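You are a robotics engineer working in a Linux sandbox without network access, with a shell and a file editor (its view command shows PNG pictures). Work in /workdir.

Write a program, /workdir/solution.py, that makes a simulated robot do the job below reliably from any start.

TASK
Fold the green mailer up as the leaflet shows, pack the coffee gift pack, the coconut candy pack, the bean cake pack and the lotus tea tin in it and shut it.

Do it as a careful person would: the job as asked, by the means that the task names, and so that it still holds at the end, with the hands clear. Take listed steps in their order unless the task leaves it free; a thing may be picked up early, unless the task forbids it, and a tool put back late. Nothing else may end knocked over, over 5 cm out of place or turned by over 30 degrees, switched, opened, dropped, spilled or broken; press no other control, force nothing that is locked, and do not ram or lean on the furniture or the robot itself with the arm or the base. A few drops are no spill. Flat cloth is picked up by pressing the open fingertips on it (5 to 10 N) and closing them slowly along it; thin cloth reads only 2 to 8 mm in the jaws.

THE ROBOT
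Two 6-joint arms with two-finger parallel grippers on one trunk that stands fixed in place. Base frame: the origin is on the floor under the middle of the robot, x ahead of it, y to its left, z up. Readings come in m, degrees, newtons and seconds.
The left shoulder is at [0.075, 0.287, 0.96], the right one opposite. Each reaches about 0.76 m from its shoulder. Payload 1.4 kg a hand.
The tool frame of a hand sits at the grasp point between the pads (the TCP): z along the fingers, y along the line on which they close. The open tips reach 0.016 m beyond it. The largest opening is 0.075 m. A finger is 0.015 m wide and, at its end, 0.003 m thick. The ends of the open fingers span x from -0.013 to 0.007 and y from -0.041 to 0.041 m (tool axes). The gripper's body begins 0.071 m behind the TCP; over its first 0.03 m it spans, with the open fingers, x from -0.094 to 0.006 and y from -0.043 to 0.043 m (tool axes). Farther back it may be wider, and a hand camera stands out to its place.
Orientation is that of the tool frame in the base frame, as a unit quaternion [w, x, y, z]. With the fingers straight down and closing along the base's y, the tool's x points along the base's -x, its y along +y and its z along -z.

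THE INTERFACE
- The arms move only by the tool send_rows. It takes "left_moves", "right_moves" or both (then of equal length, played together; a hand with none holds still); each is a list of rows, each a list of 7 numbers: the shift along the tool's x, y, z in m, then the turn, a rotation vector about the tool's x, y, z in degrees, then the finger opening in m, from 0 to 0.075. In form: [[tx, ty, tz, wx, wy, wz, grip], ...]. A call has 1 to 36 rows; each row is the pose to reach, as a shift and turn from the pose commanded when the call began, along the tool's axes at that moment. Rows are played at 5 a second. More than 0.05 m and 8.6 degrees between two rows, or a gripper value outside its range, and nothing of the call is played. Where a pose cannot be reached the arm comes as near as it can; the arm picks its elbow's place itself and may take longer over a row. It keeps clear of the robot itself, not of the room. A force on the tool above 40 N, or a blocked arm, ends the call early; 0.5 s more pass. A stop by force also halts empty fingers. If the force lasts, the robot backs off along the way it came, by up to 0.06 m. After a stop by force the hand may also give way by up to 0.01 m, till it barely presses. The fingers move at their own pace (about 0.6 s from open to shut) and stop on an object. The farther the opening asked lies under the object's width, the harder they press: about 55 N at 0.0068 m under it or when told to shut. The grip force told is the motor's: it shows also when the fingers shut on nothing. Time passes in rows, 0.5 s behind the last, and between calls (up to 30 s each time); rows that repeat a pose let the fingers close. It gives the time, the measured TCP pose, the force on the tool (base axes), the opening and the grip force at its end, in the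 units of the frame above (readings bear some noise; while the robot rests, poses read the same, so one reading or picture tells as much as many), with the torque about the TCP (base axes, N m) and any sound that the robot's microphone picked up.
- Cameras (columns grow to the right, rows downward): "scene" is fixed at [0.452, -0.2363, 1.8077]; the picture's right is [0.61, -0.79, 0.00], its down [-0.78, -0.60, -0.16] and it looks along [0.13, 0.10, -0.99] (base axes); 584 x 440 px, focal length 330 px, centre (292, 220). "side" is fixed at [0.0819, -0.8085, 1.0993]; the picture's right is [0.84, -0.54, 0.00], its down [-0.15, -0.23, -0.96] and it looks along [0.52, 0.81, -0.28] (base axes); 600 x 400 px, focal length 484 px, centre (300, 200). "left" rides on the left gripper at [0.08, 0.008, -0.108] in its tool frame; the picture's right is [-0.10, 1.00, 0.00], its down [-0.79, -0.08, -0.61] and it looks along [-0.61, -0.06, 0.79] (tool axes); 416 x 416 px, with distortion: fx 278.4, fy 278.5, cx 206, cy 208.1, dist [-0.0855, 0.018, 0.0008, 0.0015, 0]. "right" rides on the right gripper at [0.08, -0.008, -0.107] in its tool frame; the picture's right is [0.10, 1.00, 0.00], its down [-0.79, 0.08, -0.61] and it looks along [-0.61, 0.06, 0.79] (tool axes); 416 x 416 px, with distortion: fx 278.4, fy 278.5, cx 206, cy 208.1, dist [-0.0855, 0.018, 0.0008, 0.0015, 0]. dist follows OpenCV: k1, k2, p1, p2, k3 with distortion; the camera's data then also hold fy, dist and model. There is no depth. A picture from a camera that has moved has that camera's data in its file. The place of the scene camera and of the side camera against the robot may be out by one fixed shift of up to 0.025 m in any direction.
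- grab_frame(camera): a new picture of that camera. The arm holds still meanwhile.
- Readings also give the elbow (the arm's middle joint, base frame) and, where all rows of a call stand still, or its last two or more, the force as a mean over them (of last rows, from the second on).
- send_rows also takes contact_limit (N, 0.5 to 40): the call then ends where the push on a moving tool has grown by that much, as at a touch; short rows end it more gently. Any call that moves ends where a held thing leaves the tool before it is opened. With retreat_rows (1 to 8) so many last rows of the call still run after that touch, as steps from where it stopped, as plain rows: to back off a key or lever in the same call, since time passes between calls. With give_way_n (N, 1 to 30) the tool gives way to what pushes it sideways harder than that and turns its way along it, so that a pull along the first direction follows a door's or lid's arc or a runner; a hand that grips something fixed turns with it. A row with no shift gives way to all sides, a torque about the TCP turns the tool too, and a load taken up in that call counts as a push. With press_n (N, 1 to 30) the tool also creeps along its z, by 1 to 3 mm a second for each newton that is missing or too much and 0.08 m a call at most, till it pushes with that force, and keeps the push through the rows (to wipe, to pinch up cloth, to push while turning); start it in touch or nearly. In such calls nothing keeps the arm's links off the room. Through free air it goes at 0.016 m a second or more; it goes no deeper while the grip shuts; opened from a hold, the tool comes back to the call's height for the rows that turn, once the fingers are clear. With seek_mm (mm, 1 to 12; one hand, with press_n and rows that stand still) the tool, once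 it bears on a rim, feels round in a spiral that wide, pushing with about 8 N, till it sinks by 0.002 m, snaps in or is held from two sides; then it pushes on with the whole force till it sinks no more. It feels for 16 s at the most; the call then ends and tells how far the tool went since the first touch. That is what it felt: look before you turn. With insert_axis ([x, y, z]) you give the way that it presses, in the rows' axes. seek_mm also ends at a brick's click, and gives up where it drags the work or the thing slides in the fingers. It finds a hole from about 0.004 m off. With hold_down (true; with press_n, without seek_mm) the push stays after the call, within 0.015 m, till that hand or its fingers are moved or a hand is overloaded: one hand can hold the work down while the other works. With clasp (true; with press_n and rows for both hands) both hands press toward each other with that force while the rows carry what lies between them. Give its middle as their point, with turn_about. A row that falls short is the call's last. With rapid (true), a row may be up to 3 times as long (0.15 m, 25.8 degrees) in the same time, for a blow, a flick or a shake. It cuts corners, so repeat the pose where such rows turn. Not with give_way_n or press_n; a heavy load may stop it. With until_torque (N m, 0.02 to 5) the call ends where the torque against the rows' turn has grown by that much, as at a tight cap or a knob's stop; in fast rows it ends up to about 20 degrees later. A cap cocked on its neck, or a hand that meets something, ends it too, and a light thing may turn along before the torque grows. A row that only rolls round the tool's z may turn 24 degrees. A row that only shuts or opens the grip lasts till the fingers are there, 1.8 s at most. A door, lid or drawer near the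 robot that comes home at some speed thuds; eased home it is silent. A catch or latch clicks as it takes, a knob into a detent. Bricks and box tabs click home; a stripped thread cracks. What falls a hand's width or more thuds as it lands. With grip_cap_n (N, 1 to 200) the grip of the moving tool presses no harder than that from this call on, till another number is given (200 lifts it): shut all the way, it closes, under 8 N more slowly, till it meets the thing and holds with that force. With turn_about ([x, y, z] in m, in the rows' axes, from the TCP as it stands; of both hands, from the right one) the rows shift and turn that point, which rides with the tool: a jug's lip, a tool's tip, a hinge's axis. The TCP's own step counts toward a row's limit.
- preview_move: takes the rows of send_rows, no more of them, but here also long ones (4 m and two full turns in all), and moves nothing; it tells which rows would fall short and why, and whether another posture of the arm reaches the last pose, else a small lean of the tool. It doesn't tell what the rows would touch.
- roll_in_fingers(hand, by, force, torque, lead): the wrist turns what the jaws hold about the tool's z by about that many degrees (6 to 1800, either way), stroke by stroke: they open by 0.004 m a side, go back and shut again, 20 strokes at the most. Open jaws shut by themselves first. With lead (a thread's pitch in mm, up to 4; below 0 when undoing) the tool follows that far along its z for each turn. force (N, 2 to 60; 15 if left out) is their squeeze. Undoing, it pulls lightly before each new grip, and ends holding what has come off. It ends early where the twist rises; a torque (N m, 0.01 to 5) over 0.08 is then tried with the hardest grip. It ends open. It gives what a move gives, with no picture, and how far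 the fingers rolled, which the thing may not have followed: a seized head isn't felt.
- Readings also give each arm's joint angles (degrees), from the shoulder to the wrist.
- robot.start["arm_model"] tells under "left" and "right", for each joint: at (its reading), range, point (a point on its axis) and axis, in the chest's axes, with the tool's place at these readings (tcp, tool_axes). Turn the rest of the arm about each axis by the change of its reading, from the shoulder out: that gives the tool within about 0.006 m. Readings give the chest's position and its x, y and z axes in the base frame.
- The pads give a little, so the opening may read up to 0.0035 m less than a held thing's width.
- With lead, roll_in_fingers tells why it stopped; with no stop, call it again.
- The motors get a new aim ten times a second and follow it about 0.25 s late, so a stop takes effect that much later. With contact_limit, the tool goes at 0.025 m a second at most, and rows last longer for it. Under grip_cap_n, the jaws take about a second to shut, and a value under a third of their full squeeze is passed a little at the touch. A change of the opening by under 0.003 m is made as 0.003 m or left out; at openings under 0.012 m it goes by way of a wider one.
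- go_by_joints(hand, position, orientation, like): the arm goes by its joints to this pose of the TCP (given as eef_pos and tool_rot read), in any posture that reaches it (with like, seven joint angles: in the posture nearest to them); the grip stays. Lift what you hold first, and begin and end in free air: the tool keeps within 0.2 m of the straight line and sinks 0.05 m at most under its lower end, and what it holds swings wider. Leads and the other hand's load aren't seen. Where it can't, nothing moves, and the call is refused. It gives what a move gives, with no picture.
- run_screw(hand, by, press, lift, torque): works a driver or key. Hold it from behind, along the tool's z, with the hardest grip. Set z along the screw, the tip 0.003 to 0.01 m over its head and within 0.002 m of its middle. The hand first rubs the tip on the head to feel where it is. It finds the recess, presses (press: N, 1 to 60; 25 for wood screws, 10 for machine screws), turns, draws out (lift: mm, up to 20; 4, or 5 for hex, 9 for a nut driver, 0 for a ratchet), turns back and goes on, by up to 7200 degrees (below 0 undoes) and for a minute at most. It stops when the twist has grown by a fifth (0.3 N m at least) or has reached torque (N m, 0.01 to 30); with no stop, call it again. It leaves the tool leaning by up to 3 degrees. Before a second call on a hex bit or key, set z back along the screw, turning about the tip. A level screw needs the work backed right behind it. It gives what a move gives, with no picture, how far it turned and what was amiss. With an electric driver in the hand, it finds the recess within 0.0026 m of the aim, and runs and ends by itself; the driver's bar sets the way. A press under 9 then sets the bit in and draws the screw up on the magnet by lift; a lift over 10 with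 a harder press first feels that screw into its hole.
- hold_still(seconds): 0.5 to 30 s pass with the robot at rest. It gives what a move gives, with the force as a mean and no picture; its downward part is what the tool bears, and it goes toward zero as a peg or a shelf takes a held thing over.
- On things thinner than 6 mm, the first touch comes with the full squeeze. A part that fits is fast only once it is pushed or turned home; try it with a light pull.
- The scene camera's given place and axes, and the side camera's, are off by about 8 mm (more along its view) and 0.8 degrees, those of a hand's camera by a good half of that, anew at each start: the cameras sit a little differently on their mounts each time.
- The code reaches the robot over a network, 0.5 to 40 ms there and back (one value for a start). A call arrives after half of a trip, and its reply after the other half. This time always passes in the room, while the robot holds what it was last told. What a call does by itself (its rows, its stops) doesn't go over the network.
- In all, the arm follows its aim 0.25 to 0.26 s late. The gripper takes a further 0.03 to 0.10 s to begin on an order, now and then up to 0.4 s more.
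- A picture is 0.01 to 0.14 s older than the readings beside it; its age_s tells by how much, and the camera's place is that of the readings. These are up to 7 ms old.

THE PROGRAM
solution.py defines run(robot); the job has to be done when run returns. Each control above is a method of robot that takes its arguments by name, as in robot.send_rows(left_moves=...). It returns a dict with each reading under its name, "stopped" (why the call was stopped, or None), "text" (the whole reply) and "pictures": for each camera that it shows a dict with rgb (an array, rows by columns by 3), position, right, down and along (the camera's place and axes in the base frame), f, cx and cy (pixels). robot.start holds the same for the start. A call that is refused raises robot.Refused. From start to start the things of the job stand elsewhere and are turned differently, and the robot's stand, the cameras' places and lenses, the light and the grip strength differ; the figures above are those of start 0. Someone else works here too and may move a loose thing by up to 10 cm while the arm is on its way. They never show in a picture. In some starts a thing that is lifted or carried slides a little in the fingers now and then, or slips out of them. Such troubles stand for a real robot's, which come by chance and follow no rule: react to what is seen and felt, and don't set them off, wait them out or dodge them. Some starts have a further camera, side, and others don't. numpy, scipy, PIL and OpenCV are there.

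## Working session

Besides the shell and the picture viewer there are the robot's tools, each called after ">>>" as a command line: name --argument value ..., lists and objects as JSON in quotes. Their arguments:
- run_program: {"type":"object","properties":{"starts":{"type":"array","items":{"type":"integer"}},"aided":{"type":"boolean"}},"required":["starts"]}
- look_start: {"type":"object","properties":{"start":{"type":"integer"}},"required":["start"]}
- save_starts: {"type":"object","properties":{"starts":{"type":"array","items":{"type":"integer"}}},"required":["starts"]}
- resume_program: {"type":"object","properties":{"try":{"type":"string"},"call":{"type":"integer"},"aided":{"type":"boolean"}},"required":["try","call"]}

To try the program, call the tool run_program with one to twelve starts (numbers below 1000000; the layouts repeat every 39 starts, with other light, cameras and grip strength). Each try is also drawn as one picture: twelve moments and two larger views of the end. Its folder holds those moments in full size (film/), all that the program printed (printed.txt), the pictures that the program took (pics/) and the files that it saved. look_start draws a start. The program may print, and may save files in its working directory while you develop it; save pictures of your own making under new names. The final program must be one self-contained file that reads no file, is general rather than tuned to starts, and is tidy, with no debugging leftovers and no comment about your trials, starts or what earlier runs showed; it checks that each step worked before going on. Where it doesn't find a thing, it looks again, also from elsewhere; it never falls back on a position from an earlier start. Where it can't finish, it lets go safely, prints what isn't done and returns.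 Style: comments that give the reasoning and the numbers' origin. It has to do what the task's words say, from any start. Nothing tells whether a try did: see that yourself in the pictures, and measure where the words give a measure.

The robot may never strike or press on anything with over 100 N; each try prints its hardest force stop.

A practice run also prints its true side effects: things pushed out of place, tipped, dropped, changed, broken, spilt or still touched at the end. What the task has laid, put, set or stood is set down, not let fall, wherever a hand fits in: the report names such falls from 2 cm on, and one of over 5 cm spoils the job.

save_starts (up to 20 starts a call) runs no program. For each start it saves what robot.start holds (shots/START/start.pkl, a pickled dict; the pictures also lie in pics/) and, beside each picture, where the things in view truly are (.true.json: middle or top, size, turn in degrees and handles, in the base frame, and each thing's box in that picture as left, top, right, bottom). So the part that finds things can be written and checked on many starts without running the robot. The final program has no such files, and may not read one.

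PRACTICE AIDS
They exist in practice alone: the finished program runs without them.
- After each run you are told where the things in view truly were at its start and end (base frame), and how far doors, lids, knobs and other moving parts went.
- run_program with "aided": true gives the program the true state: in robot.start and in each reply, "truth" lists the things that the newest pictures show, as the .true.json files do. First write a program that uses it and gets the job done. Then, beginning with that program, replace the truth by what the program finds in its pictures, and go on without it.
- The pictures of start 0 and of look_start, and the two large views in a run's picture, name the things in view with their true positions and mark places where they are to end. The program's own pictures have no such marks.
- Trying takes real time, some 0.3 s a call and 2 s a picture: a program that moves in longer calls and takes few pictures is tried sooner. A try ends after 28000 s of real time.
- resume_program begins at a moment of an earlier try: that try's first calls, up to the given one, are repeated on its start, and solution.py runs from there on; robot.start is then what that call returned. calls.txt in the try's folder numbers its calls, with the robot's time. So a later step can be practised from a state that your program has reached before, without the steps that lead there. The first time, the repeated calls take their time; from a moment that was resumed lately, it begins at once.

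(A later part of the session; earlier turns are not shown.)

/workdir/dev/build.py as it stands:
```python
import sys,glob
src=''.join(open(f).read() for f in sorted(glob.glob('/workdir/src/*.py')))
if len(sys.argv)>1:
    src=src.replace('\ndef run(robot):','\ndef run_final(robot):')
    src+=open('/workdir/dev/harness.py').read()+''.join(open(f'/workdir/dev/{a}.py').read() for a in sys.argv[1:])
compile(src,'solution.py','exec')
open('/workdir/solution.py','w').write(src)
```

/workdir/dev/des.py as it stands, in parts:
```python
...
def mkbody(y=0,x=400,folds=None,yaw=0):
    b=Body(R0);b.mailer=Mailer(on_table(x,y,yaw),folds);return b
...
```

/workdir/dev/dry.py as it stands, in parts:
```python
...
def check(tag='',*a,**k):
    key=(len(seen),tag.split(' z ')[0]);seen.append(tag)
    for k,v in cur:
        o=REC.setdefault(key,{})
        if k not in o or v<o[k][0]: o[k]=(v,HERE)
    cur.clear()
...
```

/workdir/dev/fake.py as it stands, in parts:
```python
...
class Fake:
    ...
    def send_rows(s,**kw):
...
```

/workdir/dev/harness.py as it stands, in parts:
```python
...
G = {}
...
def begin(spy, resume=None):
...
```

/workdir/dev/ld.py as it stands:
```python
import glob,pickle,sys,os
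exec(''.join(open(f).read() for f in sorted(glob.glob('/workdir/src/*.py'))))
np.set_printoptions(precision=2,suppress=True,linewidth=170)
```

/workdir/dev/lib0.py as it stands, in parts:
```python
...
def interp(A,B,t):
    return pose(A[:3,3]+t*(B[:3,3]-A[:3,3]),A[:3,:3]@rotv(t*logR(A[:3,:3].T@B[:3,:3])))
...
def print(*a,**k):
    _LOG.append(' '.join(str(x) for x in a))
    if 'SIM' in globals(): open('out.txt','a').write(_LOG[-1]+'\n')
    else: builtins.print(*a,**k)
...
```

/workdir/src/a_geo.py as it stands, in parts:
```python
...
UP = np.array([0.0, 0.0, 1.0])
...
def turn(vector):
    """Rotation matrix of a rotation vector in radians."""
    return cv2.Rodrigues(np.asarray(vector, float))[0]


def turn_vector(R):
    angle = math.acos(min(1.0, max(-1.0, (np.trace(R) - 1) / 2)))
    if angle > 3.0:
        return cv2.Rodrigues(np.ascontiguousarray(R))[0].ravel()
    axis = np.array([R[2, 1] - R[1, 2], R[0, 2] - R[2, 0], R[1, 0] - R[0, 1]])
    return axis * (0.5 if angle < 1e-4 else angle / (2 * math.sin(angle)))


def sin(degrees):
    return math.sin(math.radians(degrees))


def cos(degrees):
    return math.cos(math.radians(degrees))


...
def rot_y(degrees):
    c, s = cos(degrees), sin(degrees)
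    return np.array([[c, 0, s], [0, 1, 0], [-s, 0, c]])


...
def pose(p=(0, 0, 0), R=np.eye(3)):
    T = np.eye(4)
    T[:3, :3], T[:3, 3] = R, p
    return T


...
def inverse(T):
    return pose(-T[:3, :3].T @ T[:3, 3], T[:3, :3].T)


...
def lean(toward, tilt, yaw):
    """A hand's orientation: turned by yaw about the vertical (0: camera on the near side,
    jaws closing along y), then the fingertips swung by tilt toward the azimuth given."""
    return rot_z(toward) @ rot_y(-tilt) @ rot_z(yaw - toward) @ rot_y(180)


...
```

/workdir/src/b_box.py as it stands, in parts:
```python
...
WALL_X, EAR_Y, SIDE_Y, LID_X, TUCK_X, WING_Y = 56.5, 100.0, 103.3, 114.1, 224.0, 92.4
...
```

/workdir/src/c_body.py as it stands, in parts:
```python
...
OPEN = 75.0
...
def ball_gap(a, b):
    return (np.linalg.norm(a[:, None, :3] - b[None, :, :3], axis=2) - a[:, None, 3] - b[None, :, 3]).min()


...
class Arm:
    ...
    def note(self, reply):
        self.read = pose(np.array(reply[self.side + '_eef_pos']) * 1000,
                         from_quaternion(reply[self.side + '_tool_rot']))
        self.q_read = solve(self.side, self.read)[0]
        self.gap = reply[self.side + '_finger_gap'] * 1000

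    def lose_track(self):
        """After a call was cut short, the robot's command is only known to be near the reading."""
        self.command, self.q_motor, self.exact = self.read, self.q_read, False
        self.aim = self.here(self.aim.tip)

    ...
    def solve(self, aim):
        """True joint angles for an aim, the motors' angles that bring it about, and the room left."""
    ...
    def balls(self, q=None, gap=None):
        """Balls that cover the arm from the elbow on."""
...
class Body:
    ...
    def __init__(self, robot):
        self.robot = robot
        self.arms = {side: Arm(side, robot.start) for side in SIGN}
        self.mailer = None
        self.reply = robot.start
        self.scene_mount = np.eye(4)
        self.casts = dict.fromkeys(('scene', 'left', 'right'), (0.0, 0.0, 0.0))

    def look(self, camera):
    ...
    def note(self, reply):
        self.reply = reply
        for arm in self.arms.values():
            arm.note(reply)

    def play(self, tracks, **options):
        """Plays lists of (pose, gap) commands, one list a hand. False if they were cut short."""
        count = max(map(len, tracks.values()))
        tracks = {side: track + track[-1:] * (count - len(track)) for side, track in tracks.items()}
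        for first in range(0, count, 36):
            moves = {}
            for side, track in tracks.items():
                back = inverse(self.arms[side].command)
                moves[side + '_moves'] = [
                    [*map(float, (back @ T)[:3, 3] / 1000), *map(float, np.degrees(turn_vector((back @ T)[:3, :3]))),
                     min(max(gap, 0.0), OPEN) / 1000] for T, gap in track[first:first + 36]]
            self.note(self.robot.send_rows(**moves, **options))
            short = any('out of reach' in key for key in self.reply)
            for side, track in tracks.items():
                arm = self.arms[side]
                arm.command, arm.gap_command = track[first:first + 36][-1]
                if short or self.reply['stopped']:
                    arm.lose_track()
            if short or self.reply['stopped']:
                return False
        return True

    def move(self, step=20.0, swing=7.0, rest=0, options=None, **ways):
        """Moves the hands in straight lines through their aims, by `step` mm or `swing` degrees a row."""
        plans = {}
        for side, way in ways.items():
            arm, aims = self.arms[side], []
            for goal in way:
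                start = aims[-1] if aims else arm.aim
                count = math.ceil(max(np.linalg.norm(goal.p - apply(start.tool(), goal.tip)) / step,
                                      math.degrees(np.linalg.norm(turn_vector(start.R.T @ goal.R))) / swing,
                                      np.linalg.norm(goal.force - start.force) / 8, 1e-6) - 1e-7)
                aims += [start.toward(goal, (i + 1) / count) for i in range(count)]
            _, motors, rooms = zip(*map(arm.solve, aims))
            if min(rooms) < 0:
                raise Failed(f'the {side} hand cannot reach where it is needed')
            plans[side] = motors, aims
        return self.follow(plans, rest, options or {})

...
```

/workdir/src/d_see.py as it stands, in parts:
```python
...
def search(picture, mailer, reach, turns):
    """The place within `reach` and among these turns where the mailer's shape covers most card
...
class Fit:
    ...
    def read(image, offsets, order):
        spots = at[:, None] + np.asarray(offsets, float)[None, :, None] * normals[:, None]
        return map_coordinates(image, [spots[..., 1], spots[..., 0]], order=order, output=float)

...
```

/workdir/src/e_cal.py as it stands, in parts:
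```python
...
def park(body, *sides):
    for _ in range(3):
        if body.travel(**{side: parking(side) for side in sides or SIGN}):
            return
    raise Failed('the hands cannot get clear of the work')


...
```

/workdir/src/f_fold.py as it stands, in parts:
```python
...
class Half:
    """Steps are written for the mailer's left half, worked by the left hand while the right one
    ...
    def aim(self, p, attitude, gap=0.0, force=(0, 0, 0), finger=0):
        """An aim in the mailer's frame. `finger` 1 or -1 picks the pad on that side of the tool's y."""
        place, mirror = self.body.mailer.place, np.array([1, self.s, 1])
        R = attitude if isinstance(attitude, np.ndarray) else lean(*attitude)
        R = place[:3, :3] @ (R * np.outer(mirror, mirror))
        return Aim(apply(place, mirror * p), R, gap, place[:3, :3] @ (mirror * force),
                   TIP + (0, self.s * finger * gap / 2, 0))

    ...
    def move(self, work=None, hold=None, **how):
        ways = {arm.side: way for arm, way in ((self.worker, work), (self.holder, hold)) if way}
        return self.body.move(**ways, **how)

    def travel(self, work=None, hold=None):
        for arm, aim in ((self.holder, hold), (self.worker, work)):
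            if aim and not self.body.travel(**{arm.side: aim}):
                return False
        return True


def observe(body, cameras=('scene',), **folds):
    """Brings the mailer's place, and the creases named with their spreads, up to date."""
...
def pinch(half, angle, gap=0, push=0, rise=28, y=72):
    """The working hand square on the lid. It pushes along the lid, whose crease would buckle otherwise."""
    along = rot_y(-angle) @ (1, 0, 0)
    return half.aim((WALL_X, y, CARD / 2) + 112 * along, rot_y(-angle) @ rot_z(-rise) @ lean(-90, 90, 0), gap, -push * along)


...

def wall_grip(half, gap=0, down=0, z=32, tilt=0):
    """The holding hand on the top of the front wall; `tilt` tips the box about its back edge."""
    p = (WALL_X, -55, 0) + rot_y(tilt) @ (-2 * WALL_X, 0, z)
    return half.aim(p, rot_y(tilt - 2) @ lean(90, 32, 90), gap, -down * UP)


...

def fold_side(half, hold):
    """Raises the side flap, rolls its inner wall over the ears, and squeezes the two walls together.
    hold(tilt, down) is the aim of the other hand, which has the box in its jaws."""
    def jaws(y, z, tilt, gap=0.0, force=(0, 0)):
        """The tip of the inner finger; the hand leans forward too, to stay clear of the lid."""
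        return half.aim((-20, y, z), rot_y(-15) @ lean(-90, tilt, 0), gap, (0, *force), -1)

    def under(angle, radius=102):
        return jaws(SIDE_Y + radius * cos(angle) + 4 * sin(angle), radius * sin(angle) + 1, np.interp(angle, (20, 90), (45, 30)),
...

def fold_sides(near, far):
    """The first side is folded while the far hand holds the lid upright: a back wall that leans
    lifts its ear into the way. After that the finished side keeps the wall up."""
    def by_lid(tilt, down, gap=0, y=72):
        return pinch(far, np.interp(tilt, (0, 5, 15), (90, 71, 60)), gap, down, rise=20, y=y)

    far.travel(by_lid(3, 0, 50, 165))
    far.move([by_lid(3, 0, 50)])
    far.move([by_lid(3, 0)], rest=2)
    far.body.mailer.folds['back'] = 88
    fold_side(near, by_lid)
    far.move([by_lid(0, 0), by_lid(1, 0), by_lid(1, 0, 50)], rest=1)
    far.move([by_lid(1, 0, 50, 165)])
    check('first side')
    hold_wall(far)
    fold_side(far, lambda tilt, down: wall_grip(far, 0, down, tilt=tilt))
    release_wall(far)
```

```bash
cd /workdir && grep -n "click" runs/065_start17/calls.txt | head -3; grep -n "held thing" runs/061_start17/calls.txt | cut -c1-400 | head -2; cat dev/dry.py; cat src/e_cal.py
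```

```text
# reach/deck/table/arm-arm check of step functions over box places: dry.py "code using b,H(side),W(worker half)" [folds]
exec(open('/workdir/dev/des.py').read())
REC={};cur=[]
def log(*a): pass
def check(tag='',*a,**k):
    key=(len(seen),tag.split(' z ')[0]);seen.append(tag)
    for k,v in cur:
        o=REC.setdefault(key,{})
        if k not in o or v<o[k][0]: o[k]=(v,HERE)
    cur.clear()
def observe(*a,**k): pass
def _follow(self,plans,rest,options):
    n=max(len(p[0]) for p in plans.values())
    for side,(motors,aims) in plans.items():
        arm=self.arms[side];free=len(aims)>1 and aims[0] is aims[-1]
        arm.aim=aims[-1];q=arm.solve(aims[-1])[0];arm.q_read=arm.q_motor=q;arm.gap=arm.gap_command=aims[-1].gap;arm.exact=True;arm.read=forward(side,q)
        arm.joints=lambda q=q:q
    for side,(motors,aims) in plans.items():
        for aim in (aims[-1:] if aims[0] is aims[-1] else aims[::2]+aims[-1:]):
            g,B=gaps(self,side,aim,touch=('',));w='W' if side==SIDE else 'H';C=self.arms[side].balls(self.arms[side].solve(aim)[1],aim.gap);O=self.other(side);cur.append(('cmdarm',ball_gap(C,O.balls(O.solve(O.aim)[1],O.gap))+10));cur.append((w+'cmddeck',(np.hypot(np.maximum(C[:,0]-DECK_X,0),np.maximum(C[:,2]-DECK_Z,0))-C[:,3]).min()+5))
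            cur.extend([(w+'room',g['room']),(w+'deck',g['deck']),(w+'table',g['table']),('arm',ball_gap(B,self.other(side).balls()))])
    return True
Body.follow=_follow
_solve=Arm.solve
def _s(self,aim):
    q,m,r=_solve(self,aim)
    return q,m,r
Failed0=Failed
def _move(self,step=20.,swing=7.,rest=0,options=None,**ways):
    plans={}
    for side,way in ways.items():
        aims=[]
        for goal in way:
            st=aims[-1] if aims else self.arms[side].aim
            n=math.ceil(max(np.linalg.norm(goal.p-apply(st.tool(),goal.tip))/20,1e-6));aims+=[st.toward(goal,(i+1)/n) for i in range(n)]
        plans[side]=aims,aims+[aims[-1].but()]
    return self.follow(plans,0,{})
Body.move=_move
def _travel(self,rest=0,**goals):
    for side,aim in goals.items():
        try: self.route(side,self.arms[side].solve(aim)[0],aim.gap)
        except Failed: cur.append(('ROUTE',-99))
    return self.follow({s:([a],[a]) for s,a in goals.items()},0,{})
Body.travel=_travel
if __name__=='__main__':
  X0=int(os.environ.get('X',400));folds=eval(sys.argv[2]) if len(sys.argv)>2 else {}
  for y in eval(sys.argv[3]) if len(sys.argv)>3 else (-135,-25,20):
    for x,yaw in((X0-8,3),(X0+8,-3)):
        HERE=(x,y);seen=[];b=mkbody(y,x,dict(folds),yaw);SIDE='left';H=Half(b,'left');park(b);cur.clear()
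        exec(sys.argv[1]);check('end')
  for k,o in REC.items():
    bad=[(n,v) for n,v in o.items() if v[0]<{'room':8,'deck':12,'able':3,'arm':30,'darm':30}.get(n[-4:],0)]
    if bad: print(k,*['%s %.0f@%d,%d'%(n,v[0],*v[1]) for n,v in bad])

# ---------------------------------------------------------------- calibration on the flat blank

def parking(side):
    """Out of the scene camera's way, and still over the work table."""
    s = SIGN[side]
    return Aim((250, s * 470, 950), lean(s * 45, 10, s * 35), OPEN)


def park(body, *sides):
    for _ in range(3):
        if body.travel(**{side: parking(side) for side in sides or SIGN}):
            return
    raise Failed('the hands cannot get clear of the work')


def agrees(fit, least):
    return fit.matched >= least and fit.denied <= 0.15 * fit.matched


def apart(a, b):
    """How far the blank's ends are from each other in two places."""
    ends = [(250, 0, 0), (0, 220, 0), (0, -220, 0)]
    return np.linalg.norm(apply(a, ends) - apply(b, ends), axis=1).max()


def find_blank(body):
    """The flat blank as the scene camera shows it, searched for over the whole work area."""
    for _ in range(3):
        picture = body.look('scene')
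        guess = search(picture, Mailer(on_table(380, -40, 0)), 240, range(-88, 89, 4))
        picture.slack = (12, 0.8)
        fit = Fit([picture], guess, place=(30, 6))
        if agrees(fit, 150):
            return picture, fit
    raise Failed('the flat mailer is not to be seen')


# Views for the left hand (mirrored for the right): lean toward, tilt, yaw, the fingertips' height,
# and the spot on the blank to look at. They turn every joint both ways.
VIEWS = [(-30, 15, -30, 190, 40, 20), (-40, 45, -40, 120, 80, 0), (-100, 45, -100, 110, 20, -30),
         (-110, 35, -10, 90, 0, -40), (-30, 15, 60, 100, 20, 20), (30, 35, 50, 110, 60, 60),
         (10, 45, -20, 80, 90, 30), (20, 25, -90, 100, 30, 0), (-60, 15, -130, 100, 0, 0),
         (-70, 10, -50, 70, -20, 50), (-60, 50, 20, 110, 60, -20), (0, 20, 0, 130, -20, 0)]


def sight_blank(body, side):
    """Pictures of the blank from many postures; for each, where the camera truly was."""
    s, arm, blank, sightings = SIGN[side], body.arms[side], body.mailer, []
    for toward, tilt, yaw, height, x, y in VIEWS:
        R = lean(s * toward, tilt, s * yaw)
        # The upper half of the picture is free of the fingers; this is the ray through its middle.
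        eye, ray = R @ (80, 0, -124), R @ (-0.33, 0, 1.0)
        for nearer in (0, 40, 80, 120, -40):
            spot = apply(blank.place, (x, s * y, 0)) + nearer * np.array([-0.6, 0.8 * s, 0])
            aim = Aim(spot + ray * (height + eye[2]) / ray[2] - eye, R, 0)
            q, _, room = arm.solve(aim)
            if room > 3 and body.clearance(side, q, 0, None, body.other(side).balls()) > 35:
                break
        else:
            continue
        if len(sightings) == 9 or not body.travel(rest=1, **{side: aim}):
            continue
        picture = body.look(side)
        if not sightings and (picture.evidence > 0).mean() > 0.1:
            body.casts[side] = body.casts[side] + picture.colour_cast()
        given = inverse(arm.tool()) @ picture.camera @ inverse(arm.mount)
        picture.camera = blank.place @ inverse(search(picture, blank, 70, range(-10, 11, 2)).place) @ picture.camera
        picture.slack = (30, 6)
        for pixels in (14, 5):
            fit = Fit([picture], blank, pixels=pixels)
            picture.camera = fit.cameras[0]
        if agrees(fit, 70):
            sightings.append((arm.loaded_joints(), given, inverse(blank.place) @ picture.camera, fit.covariance[3:, 3:]))
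    return sightings


def fit_arms(place, sightings):
    """Each arm's joint offsets, camera mount and seat, and the blank's place, that explain the
    sightings. The spreads are those met in practice."""
    spread = np.concatenate([np.radians([1.2, 0.6, 0.7, 2.5, 1, 2.5]), [3, 3, 5], np.radians([0.35] * 3),
                             [4, 2.5, 1.5], np.radians([0.2, 0.3, 0.05])])
    spread = np.concatenate([spread, spread, [40, 40, 3]])
    scatter = np.diag([0.5] * 3 + [0.002] * 3) ** 2
    weights = {side: [np.linalg.inv(np.linalg.cholesky(one[3] + scatter)) for one in sightings[side]] for side in SIGN}

    def unpack(x):
        x = x * spread
        arms = {side: (v[:6], nudge(v[6:12]), seat_pose(USUAL_SEAT + v[12:])) for side, v in zip(SIGN, (x[:18], x[18:36]))}
        return arms, place @ pose((x[36], x[37], 0), rot_z(x[38]))

    def misfits(x):
        arms, blank = unpack(x)
        out = []
        for side, (offsets, mount, seat) in arms.items():
            for (q, given, seen, _), weight in zip(sightings[side], weights[side]):
                error = inverse(blank @ seen) @ seat @ forward(side, q + offsets) @ given @ mount
                error = weight @ np.concatenate([error[:3, 3], turn_vector(error[:3, :3])])
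                out.append(error / (1 + error @ error / 25) ** 0.25)
        return np.concatenate(out + [x])

    result = least_squares(misfits, np.zeros(39), method='lm', xtol=1e-4, ftol=1e-4)
    return (*unpack(result.x), 2 * result.cost / sum(map(len, sightings.values())))


def calibrate(body):
    """The readings are some degrees off. The blank's outline is known, so pictures of it tell
    where the hands truly are; the scene camera is then fitted to the same blank."""
    park(body)
    picture, before = find_blank(body)
    body.casts['scene'] = picture.colour_cast()
    for _ in range(3):
        body.mailer = Mailer(before.mailer.place)
        sightings = {}
        for side in SIGN:
            sightings[side] = sight_blank(body, side)
            park(body, side)
        picture, after = find_blank(body)
        # It is no yardstick if someone moved it meanwhile.
        still = apart(after.mailer.place, before.mailer.place) < 4
        before = after
        if still and min(map(len, sightings.values())) >= 5:
            break
    else:
        raise Failed('the hand cameras get no good view of the mailer')
    arms, place, misfit = fit_arms(body.mailer.place, sightings)
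    log('calibrated', {k: len(v) for k, v in sightings.items()}, round(misfit, 1))
    for side, arm in body.arms.items():
        arm.offsets, arm.mount, arm.seat = arms[side]
        arm.aim = arm.here()
    body.mailer = Mailer(place)
    given = picture.camera
    picture.camera = place @ inverse(after.mailer.place) @ after.cameras[0]
    body.scene_mount = inverse(given) @ Fit([picture], body.mailer, pixels=4).cameras[0]
```

```bash
cd /workdir && cat src/d_see.py; sed -n 1,75p src/a_geo.py
```

```text
# ---------------------------------------------------------------- seeing the mailer

def given_camera(data):
    U, _, V = np.linalg.svd(np.column_stack([data['right'], data['down'], data['along']]))
    return pose(np.array(data['position']) * 1000, U @ V)


class Picture:
    def __init__(self, data, camera, cast=(0.0, 0.0, 0.0), slack=(0.0, 0.0)):
        self.camera, self.slack = camera, slack
        self.rgb = data['rgb']
        self.focal = np.array([data['f'], data.get('fy', data['f'])])
        self.centre = np.array([data['cx'], data['cy']])
        self.dist = np.array(data.get('dist', np.zeros(5)), float)
        # Ratios of colours do not change in shadow, and a colour cast only shifts their logarithms.
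        # Measured log(G/R): card 0.41, table -0.22; log(G/B): 0.28 for both; the grey arms have 0.
        self.logs = np.log(cv2.GaussianBlur(self.rgb.astype(np.float32), (0, 0), 0.6) + 8) - np.float32(cast)
        self.green = self.logs[..., 1] - self.logs[..., 0]
        self.yellow = self.logs[..., 1] - self.logs[..., 2]
        card = (self.green > 0.22) & (self.yellow > 0.08) & (self.logs[..., 1] > 3.5)
        table = (self.green < -0.06) & (self.yellow > 0.12) & (self.logs[..., 1] > 3.7)
        self.evidence = card.astype(np.float32) - table

    def colour_cast(self):
        """What this camera adds to the logarithms of R, G and B, judged by the card's colour."""
        inside = cv2.erode((self.evidence > 0).astype(np.uint8), np.ones((15, 15))) > 0
        return np.array([0.41 - np.median(self.green[inside]), 0.0, 0.28 - np.median(self.yellow[inside])])

    def project(self, points, camera=None):
        local = apply(inverse(self.camera if camera is None else camera), points)
        x, y = (local[..., i] / np.maximum(local[..., 2], 5.0) for i in (0, 1))
        k1, k2, p1, p2, k3 = self.dist
        r = np.minimum(x * x + y * y, 2.0)
        gain = 1 + r * (k1 + r * (k2 + r * k3))
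        x, y = np.clip(x, -9, 9), np.clip(y, -9, 9)
        bent = np.stack([x * gain + 2 * p1 * x * y + p2 * (r + 2 * x * x),
                         y * gain + p1 * (r + 2 * y * y) + 2 * p2 * x * y], -1)
        return self.centre + self.focal * bent

    def silhouette(self, mailer, camera=None):
        mask = np.zeros(self.green.shape, np.uint8)
        for name, frame in mailer.frames().items():
            outline = self.project(apply(frame, OUTLINES[name]), camera)
            cv2.fillPoly(mask, [np.round(outline * 8).astype(np.int32)], 1, shift=3)
        return mask


def outline_points(corners, spacing):
    """Points along a closed outline, and the direction of the outline at each."""
    points, ways = [], []
    for a, b in zip(corners, corners[1:] + corners[:1]):
        a, b = np.array([*a, 0.0]), np.array([*b, 0.0])
        count = max(1, round(np.linalg.norm(b - a) / spacing))
        points += [a + (b - a) * i / count for i in range(count)]
        ways += [(b - a) / count] * count
    return np.array(points), np.array(ways)


OUTLINES = {name: outline_points(panel[3], 15)[0] + (0, 0, CARD / 2) for name, panel in PANELS.items()}
EDGES = {name: outline_points(panel[3], 4) for name, panel in PANELS.items()}


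def search(picture, mailer, reach, turns):
    """The place within `reach` and among these turns where the mailer's shape covers most card
    and least table. Picture and shape are both laid flat on the table, 3 mm a cell."""
    cell, margin = 3.0, round(reach / 3.0)
    steps = cell * np.arange(-105 - margin, 106 + margin)
    grid = np.stack([*np.meshgrid(steps, steps, indexing='ij'), np.zeros((len(steps),) * 2)], -1)
    grid += mailer.place[:3, 3]
    pixels = picture.project(grid).astype(np.float32)
    pixels[apply(inverse(picture.camera), grid)[..., 2] < 20] = -9
    seen = cv2.remap(picture.evidence, pixels[..., 0], pixels[..., 1], cv2.INTER_LINEAR)
    flat = max(map(abs, mailer.folds.values())) < 10
    inner = np.ascontiguousarray(pixels[margin:-margin, margin:-margin])
    best = (-np.inf, None)
    for angle in turns:
        turned = Mailer(mailer.place @ pose(R=rot_z(angle)), mailer.folds)
        if flat:    # drawn from above, so that parts outside the picture are there too
            shape = np.zeros(inner.shape[:2], np.float32)
            for name, frame in turned.frames().items():
                corners = (apply(frame, OUTLINES[name]) - mailer.place[:3, 3])[:, 1::-1] / cell + 105
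                cv2.fillPoly(shape, [np.round(corners * 8).astype(np.int32)], 1.0, shift=3)
        else:
            shape = cv2.remap(picture.silhouette(turned).astype(np.float32), inner[..., 0], inner[..., 1],
                              cv2.INTER_LINEAR)
        scores = cv2.matchTemplate(seen, shape, cv2.TM_CCORR)
        at = np.array(np.unravel_index(scores.argmax(), scores.shape))
        if scores.max() > best[0]:
            best = (scores.max(), pose([*(cell * (at - margin)), 0]) @ turned.place)
    return Mailer(best[1], mailer.folds)


class Fit:
    """Fits the mailer's outline to the borders between card and table in some pictures.

    The spreads say what may change and by about how much: the mailer's place (mm, degrees), creases
    by name (degrees), and each picture's camera (its `slack`). `pixels`: how far off it may start."""

    def __init__(self, pictures, mailer, place=(0, 0), folds=None, pixels=8):
        self.pictures, self.start, self.names = pictures, mailer, list(folds or {})
        self.spread = np.array([place[0], place[0], place[1]] + [folds[name] for name in self.names]
                               + [v for p in pictures for v in [p.slack[0]] * 3 + [math.radians(p.slack[1])] * 3], float)
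        x = np.zeros(len(self.spread))      # in units of the spreads
        for reach in (pixels, pixels, 0.6 * pixels + 1, 0.3 * pixels + 2, 3, 3):
            cameras, mailer = self.state(x)
            samples, normals, misses, denied = zip(*[borders(p, c, mailer, reach) for p, c in zip(pictures, cameras)])
            normals, misses, at = np.vstack(normals), np.concatenate(misses), self.locate(x, samples)
            slopes = np.column_stack([((self.locate(x + 1e-3 * e, samples) - at) * normals).sum(1) / 1e-3
                                      for e in np.eye(len(x))])
            step = np.zeros(len(x))
            for _ in range(8):
                # Neighbouring samples share their errors, so each counts as if 1.5 pixels uncertain.
                weights = 1 / (1 + ((misses - slopes @ step) / max(0.6, reach / 4)) ** 2) / 1.5 ** 2
                known = slopes.T @ (slopes * weights[:, None]) + np.eye(len(x))
                step = np.linalg.solve(known, slopes.T @ (weights * misses) - x)
            x += step
        self.cameras, self.mailer = self.state(x)
        self.covariance = np.linalg.inv(known) * np.outer(self.spread, self.spread)
        self.doubt = dict(zip(['x', 'y', 'yaw'] + self.names, np.sqrt(np.diag(self.covariance))))
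        self.matched, self.denied = int((np.abs(misses - slopes @ step) < 1.2).sum()), sum(denied)

    def state(self, x):
        x, folds = x * self.spread, dict(self.start.folds)
        for name, change in zip(self.names, x[3:]):
            folds[name] += change
        cameras = [p.camera @ nudge(v) for p, v in zip(self.pictures, x[3 + len(self.names):].reshape(-1, 6))]
        return cameras, Mailer(self.start.place @ pose((x[0], x[1], 0), rot_z(x[2])), folds)

    def locate(self, x, samples):
        cameras, mailer = self.state(x)
        frames = np.array(list(mailer.frames().values()))
        return np.vstack([p.project(on_panels(frames, *s), c) for p, c, s in zip(self.pictures, cameras, samples)])


def on_panels(frames, panels, points):
    return np.einsum('nij,nj->ni', frames[panels, :3, :3], points) + frames[panels, :3, 3]


def borders(picture, camera, mailer, reach):
    """Outline points that stand against the table, their outward normals in the picture, and
    how many pixels farther out the card really ends."""
    frames, panels, points, ways = np.array(list(mailer.frames().values())), [], [], []
    for index, (name, frame) in enumerate(zip(PANELS, frames)):
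        # The cut edges are dark: the green ends where the face turned to the camera does.
        height = CARD * (apply(inverse(frame), camera[:3, 3])[2] > CARD / 2)
        edge = EDGES[name][0] + EDGES[name][1] / 2 + (0, 0, height)
        before = apply(inverse(camera) @ frame, edge)[:, 2] > 30
        panels += [index] * before.sum()
        points.append(edge[before])
        ways.append(EDGES[name][1][before])
    panels, points = np.array(panels, int), np.vstack(points)
    at = picture.project(on_panels(frames, panels, points), camera)
    along = unit(picture.project(on_panels(frames, panels, points + np.vstack(ways) / 10), camera) - at)
    normals = np.column_stack([along[:, 1], -along[:, 0]])

    def read(image, offsets, order):
        spots = at[:, None] + np.asarray(offsets, float)[None, :, None] * normals[:, None]
        return map_coordinates(image, [spots[..., 1], spots[..., 0]], order=order, output=float)

    covered = read(picture.silhouette(mailer, camera), (-4, -2.2, 2.2, 4), 0)
    outward = covered[:, 1] - covered[:, 2]
    normals *= outward[:, None]
    free = np.where(outward > 0, covered[:, 3], covered[:, 0]) == 0
    keep = (outward != 0) & free & ((at > 3) & (at < np.array(picture.green.shape[::-1]) - 4)).all(1)
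    panels, points, at, normals = panels[keep], points[keep], at[keep], normals[keep]

    offsets = np.arange(-round(reach) - 3.5, round(reach) + 3.6, 0.5)
    green, kind = read(picture.green, offsets, 1), read(picture.evidence, offsets, 1)
    drop = green[:, 5:-9] - green[:, 9:-5]
    drop *= (np.maximum(kind[:, 1:-13], kind[:, 3:-11]) > 0.5) & (np.minimum(kind[:, 11:-3], kind[:, 14:]) < -0.5)
    rows = np.arange(len(at))
    best = np.clip((drop * (1 - 0.3 * np.abs(offsets[7:-7]) / reach)).argmax(1), 1, drop.shape[1] - 2)
    a, b, c = (drop[rows, best + i] for i in (-1, 0, 1))
    misses = offsets[best + 7] + 0.5 * np.clip(0.5 * (a - c) / np.minimum(a - 2 * b + c, -1e-6), -1, 1)
    found = b > 0.15
    # Where the same colour lies on both sides, the picture denies that an edge is here.
    middle = len(offsets) // 2
    denied = int((~found & (kind[:, middle - 5] * kind[:, middle + 5] > 0.5)).sum())
    return (panels[found], points[found]), normals[found], misses[found], denied

import math

import cv2
import numpy as np
from scipy.ndimage import map_coordinates
from scipy.optimize import least_squares

# Lengths are in mm and forces in N throughout; only the robot's calls use metres.
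TABLE = 720.0
UP = np.array([0.0, 0.0, 1.0])


class Failed(Exception):
    """A step could not be done; the text says what is missing."""


# ---------------------------------------------------------------- geometry

def turn(vector):
    """Rotation matrix of a rotation vector in radians."""
    return cv2.Rodrigues(np.asarray(vector, float))[0]


def turn_vector(R):
    angle = math.acos(min(1.0, max(-1.0, (np.trace(R) - 1) / 2)))
    if angle > 3.0:
        return cv2.Rodrigues(np.ascontiguousarray(R))[0].ravel()
    axis = np.array([R[2, 1] - R[1, 2], R[0, 2] - R[2, 0], R[1, 0] - R[0, 1]])
    return axis * (0.5 if angle < 1e-4 else angle / (2 * math.sin(angle)))


def sin(degrees):
    return math.sin(math.radians(degrees))


def cos(degrees):
    return math.cos(math.radians(degrees))


def rot_x(degrees):
    c, s = cos(degrees), sin(degrees)
    return np.array([[1, 0, 0], [0, c, -s], [0, s, c]])


def rot_y(degrees):
    c, s = cos(degrees), sin(degrees)
    return np.array([[c, 0, s], [0, 1, 0], [-s, 0, c]])


def rot_z(degrees):
    c, s = cos(degrees), sin(degrees)
    return np.array([[c, -s, 0], [s, c, 0], [0, 0, 1]])


def pose(p=(0, 0, 0), R=np.eye(3)):
    T = np.eye(4)
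    T[:3, :3], T[:3, 3] = R, p
    return T


def nudge(six):
    """Pose of a small shift (first three) and turn (last three, radians)."""
    return pose(six[:3], turn(six[3:]))


def inverse(T):
    return pose(-T[:3, :3].T @ T[:3, 3], T[:3, :3].T)


def apply(T, points):
    return np.asarray(points, float) @ T[:3, :3].T + T[:3, 3]


def on_table(x, y, yaw):
    return pose((x, y, TABLE), rot_z(yaw))
```

```bash
cd /workdir && python3 - <<'E'
s=open('src/c_body.py').read()
a=s.index("    def play(self, tracks, **options):");b=s.index("    def move(self, step=20.0")
s=s[:a]+'''    def play(self, tracks, **options):
        """Plays lists of (pose, gap) commands, one list a hand. False if they were cut short."""
        count = max(map(len, tracks.values()))
        tracks = {side: track + track[-1:] * (count - len(track)) for side, track in tracks.items()}
        restarts = 0
        while any(tracks.values()):
            moves = {}
            for side, track in tracks.items():
                arm = self.arms[side]
                back = inverse(arm.command)
                moves[side + '_moves'] = [
                    [*map(float, (back @ T)[:3, 3] / 1000), *map(float, np.degrees(turn_vector((back @ T)[:3, :3]))),
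                     min(max(gap, 0.0), OPEN) / 1000] for T, gap in track[:36]]
                arm.command, arm.gap_command = track[:36][-1]
            self.note(self.robot.send_rows(**moves, **options))
            stop = self.reply['stopped'] or ''
            if 'left the tool' in stop and not self.carrying and restarts < 3:
                # Card that springs from between the fingers counts as a lost load: go on from that row.
                restarts, row = restarts + 1, int(re.search(r'row (\\d+)', stop)[1]) - 1
                for side, track in tracks.items():
                    arm, (goal, gap) = self.arms[side], track[min(row, len(track) - 1)]
                    arm.command, arm.exact = arm.read, False
                    tracks[side] = [(part_way(arm.read, goal, t), gap) for t in (0.33, 0.67, 1)] + track[row + 1:]
            elif stop or any('out of reach' in key for key in self.reply):
                for side in tracks:
                    self.arms[side].lose_track()
                return False
            else:
                tracks = {side: track[36:] for side, track in tracks.items()}
        return True

'''+s[b:]
s=s.replace('''        self.reply = reply
        for arm''','''        self.reply = reply
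        self.clicks += str(reply.get('heard')).count('click')
        for arm''').replace('''        self.reply = robot.start
''','''        self.reply = robot.start
        self.clicks = 0
        self.carrying = False
''')
open('src/c_body.py','w').write(s)
s=open('src/a_geo.py').read()
s=s.replace("import math\n","import math\nimport re\n",1).replace('''def apply(T, points):''','''def part_way(a, b, t):
    return pose(a[:3, 3] + t * (b - a)[:3, 3], a[:3, :3] @ turn(t * turn_vector(a[:3, :3].T @ b[:3, :3])))


def apply(T, points):''')
open('src/a_geo.py','w').write(s)
s=open('src/f_fold.py').read()
a=s.index("def fold_side(half, hold):");b=s.index("def fold_sides(")
s=s[:a]+'''def side_jaws(half, y, z, tilt, gap=0.0, force=(0, 0), forward=15):
    """The tip of the inner finger at a side wall; the hand leans forward too, to stay clear of the lid."""
    return half.aim((-20, y, z), rot_y(-forward) @ lean(-90, tilt, 0), gap, (0, *force), -1)


def raise_side(half, hold):
    """Tipping the box takes the side flap off the table, so the fingers can get under it.
    hold(tilt, down) is the aim of the other hand, which has the box in its jaws."""
    def under(angle):
        radius = np.interp(angle, (34, 90), (102, 106))
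        return side_jaws(half, SIDE_Y + radius * cos(angle) + 4 * sin(angle), radius * sin(angle) + 1,
                         np.interp(angle, (20, 90), (45, 30)), force=(-0.6 * sin(angle), 0.6 * cos(angle)))

    half.travel(side_jaws(half, 243, 30, 45))
    half.move(hold=[hold(0, 0)])
    half.move([side_jaws(half, 238, 8, 47)], [hold(t, 0) for t in (5, 10, 15)], step=10, rest=1)
    check('tipped')
    half.move([side_jaws(half, 216, 7, 47), under(9), under(14)], step=6)
    check('under')
    half.move([under(18), under(22), under(26)], [hold(t, 0) for t in (10, 5, 0)], step=10)
    half.move(hold=[hold(0, 10)])
    half.move([under(a) for a in range(34, 91, 8)], step=12)
    check('%s up' % half.side)


def roll_side(half):
    """Rolls the inner wall over the ears and works its tabs into their slots. True if they clicked."""
    def over(angle):
        """The inner wall is this far from upright. The outer finger stays behind the outer wall."""
        radius, tilt = np.interp(angle, (0, 90), (42, 36)), np.interp(angle, (90, 120, 145, 160), (30, 20, 10, 0))
        normal = np.array([-cos(angle), -sin(angle)])
        y, z = (np.interp(angle, (0, 110), (SIDE_Y, 96.5)), 60) + radius * np.array([-sin(angle), cos(angle)]) - 3 * normal
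        outside = SIDE_Y + np.interp(angle, (0, 40, 110, 160), (2, 12, 12, 4))
        force = np.interp(angle, (60, 120), (1.3, 2.5)) * normal * (angle < 100, 1)
        return side_jaws(half, y, z, tilt, max(0, outside - y) / cos(tilt), force, np.interp(angle, (100, 160), (15, 25)))

    def jaws(y, z, tilt, gap=0.0, down=0):
        return side_jaws(half, y, z, tilt, gap, (0, -down), 25)

    half.move([over(a) for a in range(10, 161, 10)], step=7)
    check('%s over' % half.side)
    # The tabs now stand on the floor, 20 degrees short. To pass over it the inner wall must rise by
    # 3 mm, and then sink by as much into the slots. Shut jaws that roll shift it against the outer wall so.
    clicks, firm, full = half.body.clicks, {'grip_cap_n': 25}, {'grip_cap_n': 200}
    for _ in range(3):
        half.move([jaws(82, 30, -20, 34)], swing=4, rest=1, options=full)
        half.move([jaws(84, 30, -20)], rest=3, options=firm)
        half.move([jaws(90, 31, -10), jaws(94, 31, 0), jaws(95, 31, 4)], swing=3, rest=1)
        check('rolled gap %.1f' % half.worker.gap)
        if half.worker.gap < 12:
            half.move([jaws(93, 31, 2, 13)], rest=1, options=full)
            half.move([jaws(94, 31, 2)], rest=3, options=firm)
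            half.move([jaws(95, 29, -20, down=4)], swing=3, rest=2)
            check('down gap %.1f' % half.worker.gap)
        if half.body.clicks > clicks:
            break
    half.move([jaws(80, 31, 0, 40)], rest=1, options=full)
    half.move([jaws(80, 85, 0, 40)])
    check('side')
    half.body.mailer.folds.update({f'{half.side} {name}': 90 for name in ('outer', 'top', 'inner')})
    return half.body.clicks > clicks


'''+s[b:]
s=s.replace("    fold_side(near, by_lid)\n","    raise_side(near, by_lid)\n    roll_side(near)\n").replace("    fold_side(far, lambda tilt, down: wall_grip(far, 0, down, tilt=tilt))\n","    raise_side(far, lambda tilt, down: wall_grip(far, 0, down, tilt=tilt))\n    roll_side(far)\n")
open('src/f_fold.py','w').write(s)
E
X=388 python3 dev/dry.py "b.clicks=0;b.carrying=False
N=Half(b,'right');_r=roll_side
def roll_side(h):
    h.worker.__class__.gap=9
    return _r(h)
fold_sides(N,H)" "{'front':85,'back':80,'left front ear':88,'right front ear':88,'left back ear':88,'right back ear':88}" "(-140,-70,0)" 2>&1 | tail -40
```

```text
Traceback (most recent call last):
  File "/workdir/dev/dry.py", line 50, in <module>
    exec(sys.argv[1]);check('end')
    ~~~~^^^^^^^^^^^^^
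  File "<string>", line 6, in <module>
  File "<string>", line 1225, in fold_sides
  File "<string>", line 5, in roll_side
  File "<string>", line 5, in roll_side
  File "<string>", line 5, in roll_side
  [Previous line repeated 994 more times]
RecursionError: maximum recursion depth exceeded
```

```bash
cd /workdir && cat dev/des.py | head -40; X=388 python3 dev/dry.py "b.clicks=0;b.carrying=False
fold_sides(Half(b,'right'),H)" "{'front':85,'back':80,'left front ear':88,'right front ear':88,'left back ear':88,'right back ear':88}" "(-140,-70,0)" 2>&1 | tail -40
```

```text
exec(open('/workdir/dev/ld.py').read())
import itertools
np.set_printoptions(precision=0,suppress=True,linewidth=170)
ST=pickle.load(open('/workdir/shots/6/start.pkl','rb'))
class R0: start=ST
def mkbody(y=0,x=400,folds=None,yaw=0):
    b=Body(R0);b.mailer=Mailer(on_table(x,y,yaw),folds);return b
def _finger():
    P=[]
    Z=[16,8,-12,-52,-57];X0=[-6,-13,-32,-75,-75];YI=[0,0,1,3.5,3.5];YO=[2.5,3.5,6,24,24]
    for z in np.arange(16,-57.1,-3):
        f=lambda v:np.interp(-z,-np.array(Z),v)
        for x in np.linspace(f(X0),6.5,2+int((6-f(X0))/6)):
            P+=[(x,f(YI),z),(x,f(YO),z)]
    return np.array(P)
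FING=_finger()
BODY=np.array([(x,y,z) for x in np.linspace(-94,6,11) for y in np.linspace(-43,43,9) for z in(-57,-72,-87,-101) if x in(-94,6) or abs(y)==43 or z in(-57,-101)])
def cloud(b,side,aim):
    """points (n,4) with radius, and the distance of each from the fingertip"""
    arm=b.arms[side];q,_,room=arm.solve(aim);T=aim.tool();f=FING+(0,aim.gap/2,0)
    L=np.vstack([f,f*(1,-1,1),BODY]);B=arm.balls(q,aim.gap)
    return np.vstack([np.c_[apply(T,L),np.zeros(len(L))],B[22:]]),np.r_[np.linalg.norm(L-aim.tip,axis=1),np.full(len(B)-22,150)],room,B
def polyd(P,poly):
    a=np.array(poly,float);e=np.roll(a,-1,0)-a;r=P[:,None]-a
    t=np.clip((r*e).sum(-1)/(e*e).sum(-1),0,1);d=np.linalg.norm(r-t[...,None]*e,axis=-1).min(1)
    c=e[:,0]*r[...,1]-e[:,1]*r[...,0];return np.where((c>=0).all(1)|(c<=0).all(1),0,d)
def gaps(b,side,aim,folds=None,touch=(),near=22):
    """clearances by name; panels in touch (and the table) ignore the finger's last bit"""
    P,far,room,B=cloud(b,side,aim);m=Mailer(b.mailer.place,{**b.mailer.folds,**(folds or {})});out={'room':room}
    for n,F in m.frames().items():
        k=far>(near if any(t in n for t in touch) else -1)
        L=apply(inverse(F),P[k,:3]);d=np.hypot(polyd(L[:,:2],PANELS[n][3]),L[:,2]-1.3)-1.3-P[k,3];out[n]=d.min()
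    k=far>near;out['table']=(P[k,2]-P[k,3]).min()-TABLE
    out['deck']=(np.hypot(np.maximum(P[:,0]-DECK_X,0),np.maximum(P[:,2]-DECK_Z,0))-P[:,3]).min()
    return out,B
def worst(g,n=4): return ' '.join('%s %.0f'%(k.replace('left ','L').replace('right ','R').replace(' ',''),v) for k,v in sorted(g.items(),key=lambda kv:kv[1])[:n])
def draw(items,name='v/m.png',sc=1.3):
    """items: list of (body, folds, {side:aim}); three views each"""
    rows=[]
    for b,folds,aims in items:
(0, 'tipped') Wroom -2@396,0
(16, 'rolled gap 0.0') cmdarm 12@380,0 arm -12@380,-140
(17, 'down gap 0.0') cmdarm 15@380,-140 arm -7@380,-140
(18, 'rolled gap 0.0') cmdarm 12@380,0 arm -12@380,-140
(19, 'down gap 0.0') cmdarm 15@380,-140 arm -7@380,-140
(20, 'rolled gap 0.0') cmdarm 12@380,0 arm -12@380,-140
(21, 'down gap 0.0') cmdarm 15@380,-140 arm -7@380,-140
```

```bash
cd /workdir && cat > /tmp/t.py <<'E'
exec(open('/workdir/dev/des.py').read())
for x,y,yaw in((380,-145,3),(396,-145,-3),(390,-70,3),(404,-70,-3),(392,0,3),(406,0,-3)):
    b=mkbody(y,x,{},yaw);H=Half(b,'left');N=Half(b,'right')
    print(x,y,[[round(H.worker.solve(pinch(H,a,0,0,rise=r))[2]) for r in (5,10,15,20,28)] for a in (60,71,90)],round(H.worker.solve(pinch(H,90,0,10,rise=20))[2]),round(H.worker.solve(pinch(H,78,50,0,rise=20,y=165))[2]))
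    out=[]
    w=side_jaws(H,82,30,-20,34,forward=25);W=H.worker.balls(H.worker.solve(w)[0],34)
    for yy,z,t in((-55,32,32),(-55,38,45),(-60,38,42),(-55,40,50)):
        r=[]
        for tilt,d in((0,10),(15,0)):
            p=(WALL_X,yy,0)+rot_y(tilt)@(-2*WALL_X,0,z);a=H.aim(p,rot_y(tilt-2)@lean(90,t,90),0,-d*UP);q,m,room=H.holder.solve(a);r.append(round(room))
            if d:r+=[round(ball_gap(W,H.holder.balls(q,0))),round(ball_gap(W,H.holder.balls(m,0)))]
        out.append(r)
    print('   ',out,'worker',[round(h.worker.solve(side_jaws(h,yy,30,-20,g,(0,-4),forward=25))[2]) for h in(H,N) for yy,g in((82,34),(95,0))])
E
python3 /tmp/t.py
```

```text
380 -145 [[22, 20, 20, 21, 24], [24, 24, 25, 26, 30], [19, 31, 33, 36, 41]] 39 22
    [[34, -1, 16, 33], [23, 14, 29, 24], [25, 12, 28, 25], [18, 22, 37, 20]] worker [23, 23, 39, 40]
396 -145 [[16, 15, 15, 10, -17], [18, 18, 19, 22, 22], [22, 24, 26, 30, 36]] 33 19
    [[35, 6, 26, 40], [34, 21, 39, 33], [35, 19, 38, 33], [30, 29, 46, 29]] worker [27, 25, 44, 44]
390 -70 [[13, 13, 14, 16, 22], [15, 16, 17, 20, 26], [19, 21, 24, 28, 35]] 31 17
    [[40, 4, 20, 47], [37, 19, 42, 41], [38, 18, 40, 42], [37, 27, 49, 36]] worker [40, 40, 53, 54]
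404 -70 [[8, 8, 11, 4, -18], [9, 11, 14, 17, 24], [13, 15, 19, 23, 30]] 27 17
    [[40, 13, 22, 53], [35, 27, 54, 41], [36, 26, 52, 44], [34, 35, 61, 36]] worker [44, 45, 57, 58]
392 0 [[5, 7, 10, 15, 19], [6, 9, 13, 17, 24], [9, 13, 17, 21, 29]] 25 18
    [[47, 11, 19, 52], [41, 26, 57, 41], [42, 24, 55, 44], [39, 34, 64, 37]] worker [53, 53, 58, 59]
406 0 [[2, 6, -1, -8, -23], [3, 7, 11, 16, 22], [4, 9, 14, 19, 27]] 22 7
    [[47, 16, 23, 54], [39, 34, 67, 43], [40, 33, 62, 45], [37, 42, 77, 38]] worker [57, 58, 52, 53]
```

```bash
cd /workdir && python3 - <<'E'
s=open('src/f_fold.py').read()
s=s.replace("def wall_grip(half, gap=0, down=0, z=32, tilt=0):","def wall_grip(half, gap=0, down=0, z=38, tilt=0):").replace("rot_y(tilt - 2) @ lean(90, 32, 90)","rot_y(tilt - 2) @ lean(90, 46, 90)")
s=s.replace("(90, 71, 60)), gap, down, rise=20, y=y)","(90, 71, 60)), gap, down, rise=14, y=y)")
open('src/f_fold.py','w').write(s)
E
cat > dev/x9.py <<'E'
def experiment(spy):
    b=begin(spy,'/workdir/runs/051_start17/state_ears.pkl')
    G.update(cams='scene',cp=('first side','sides'),guard=40)
    fold_sides(Half(b,'right'),Half(b,'left'))
    park(b);observe(b,front=5,back=5,lid=4);check('sides','scene side')
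E
python3 dev/build.py x9
```

```text
(no output)
```

>>> resume_program --try "051_start17" --call 164 --aided true

```text
start 17: the program ran to its end; ended at 364 s after 63 calls; force stops 0; side effects: none; picture: runs/066_start17/film.png
truly, at the start (base frame, m): green mailer middle [0.363, -0.196, 0.721], turned -57.0 degrees; coffee gift pack middle [0.345, 0.175, 0.731], turned -81.0 degrees; green mailer inside top [0.366, -0.194, 0.723], turned -57.0 degrees; coconut candy pack middle [0.327, -0.423, 0.729], turned -106.0 degrees; bean cake pack middle [0.475, 0.179, 0.729], turned -120.0 degrees; lotus tea tin middle [0.443, -0.467, 0.73], turned 9.0 degrees; green mailer left inner wall middle [0.255, -0.032, 0.721], turned to 0.0 degrees (shut 90.0, open 0.0); green mailer left wall top middle [0.272, -0.058, 0.721], turned to 0.0 degrees (shut 90.0, open 0.0); green mailer left outer wall middle [0.29, -0.086, 0.721], turned to -0.0 degrees (shut 90.0, open 0.0); green mailer left back ear middle [0.365, -0.046, 0.721], turned to 0.0 degrees (shut 90.0, open 0.0); green mailer right front ear middle [0.361, -0.347, 0.721], turned to -0.0 degrees (shut 90.0, open 0.0); green mailer front wall middle [0.292, -0.243, 0.721], turned to 0.0 degrees (shut 90.0, open 0.0); green mailer left front ear middle [0.224, -0.138, 0.721], turned to -0.0 degrees (shut 90.0, open 0.0); green mailer right outer wall middle [0.436, -0.307, 0.721], turned to -0.0 degrees (shut 90.0, open 0.0); green mailer left lid wing middle [0.443, -0.008, 0.721], turned to 0.0 degrees (shut 90.0, open 0.0); green mailer right wall top middle [0.453, -0.334, 0.721], turned to 0.0 degrees (shut 90.0, open 0.0)
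truly, at the end (base frame, m): green mailer middle [0.397, -0.155, 0.721], turned -91.0 degrees; coffee gift pack middle [0.345, 0.175, 0.731], turned -81.0 degrees; green mailer inside top [0.401, -0.155, 0.723], turned -91.0 degrees; coconut candy pack middle [0.327, -0.423, 0.729], turned -106.0 degrees; bean cake pack middle [0.475, 0.179, 0.729], turned -120.0 degrees; lotus tea tin middle [0.443, -0.467, 0.73], turned 9.0 degrees; green mailer right lid wing middle [0.454, -0.269, 0.835], turned to 0.1 degrees (shut 90.0, open 0.0); green mailer right wall top middle [0.396, -0.255, 0.78], turned to 80.4 degrees (shut 90.0, open 0.0); green mailer right outer wall middle [0.396, -0.259, 0.751], turned to 89.6 degrees (shut 90.0, open 0.0); green mailer right inner wall middle [0.396, -0.251, 0.752], turned to 98.8 degrees (shut 90.0, open 0.0); green mailer tuck flap middle [0.459, -0.156, 0.915], turned to -1.0 degrees (shut 90.0, open 0.0); table chilli sauce bottle flip cap middle [0.27, -0.85, 0.907], turned to -0.0 degrees (shut 0.0, open 150.0); green mailer front wall middle [0.34, -0.154, 0.75], turned to 89.0 degrees (shut 90.0, open 0.0); green mailer lid middle [0.456, -0.156, 0.834], turned to -1.0 degrees (shut 90.0, open 0.0); table chilli sauce bottle middle [0.27, -0.85, 0.821], turned -160.0 degrees; green mailer back wall middle [0.454, -0.156, 0.751], turned to 89.4 degrees (shut 90.0, open 0.0)
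truly, parts that move: green mailer left inner wall turns from 90 (shut) to 0 (open) degrees: 0 at the start, 0 to 114.9 on the way, 98.2 at the end; green mailer left wall top turns from 90 (shut) to 0 (open) degrees: 0 at the start, 0 to 98.3 on the way, 81 at the end; green mailer left outer wall turns from 90 (shut) to 0 (open) degrees: -0 at the start, -0 to 90.5 on the way, 89.6 at the end; green mailer left back ear turns from 90 (shut) to 0 (open) degrees: 0 at the start, 0 to 91.8 on the way, 89.5 at the end; green mailer right front ear turns from 90 (shut) to 0 (open) degrees: -0 at the start, -0 to 93.2 on the way, 89.5 at the end; green mailer front wall turns from 90 (shut) to 0 (open) degrees: 0 at the start, 0 to 90 on the way, 89 at the end; green mailer left front ear turns from 90 (shut) to 0 (open) degrees: -0 at the start, -0 to 92 on the way, 89.5 at the end; green mailer right outer wall turns from 90 (shut) to 0 (open) degrees: -0 at the start, -0 to 90.6 on the way, 89.6 at the end
```

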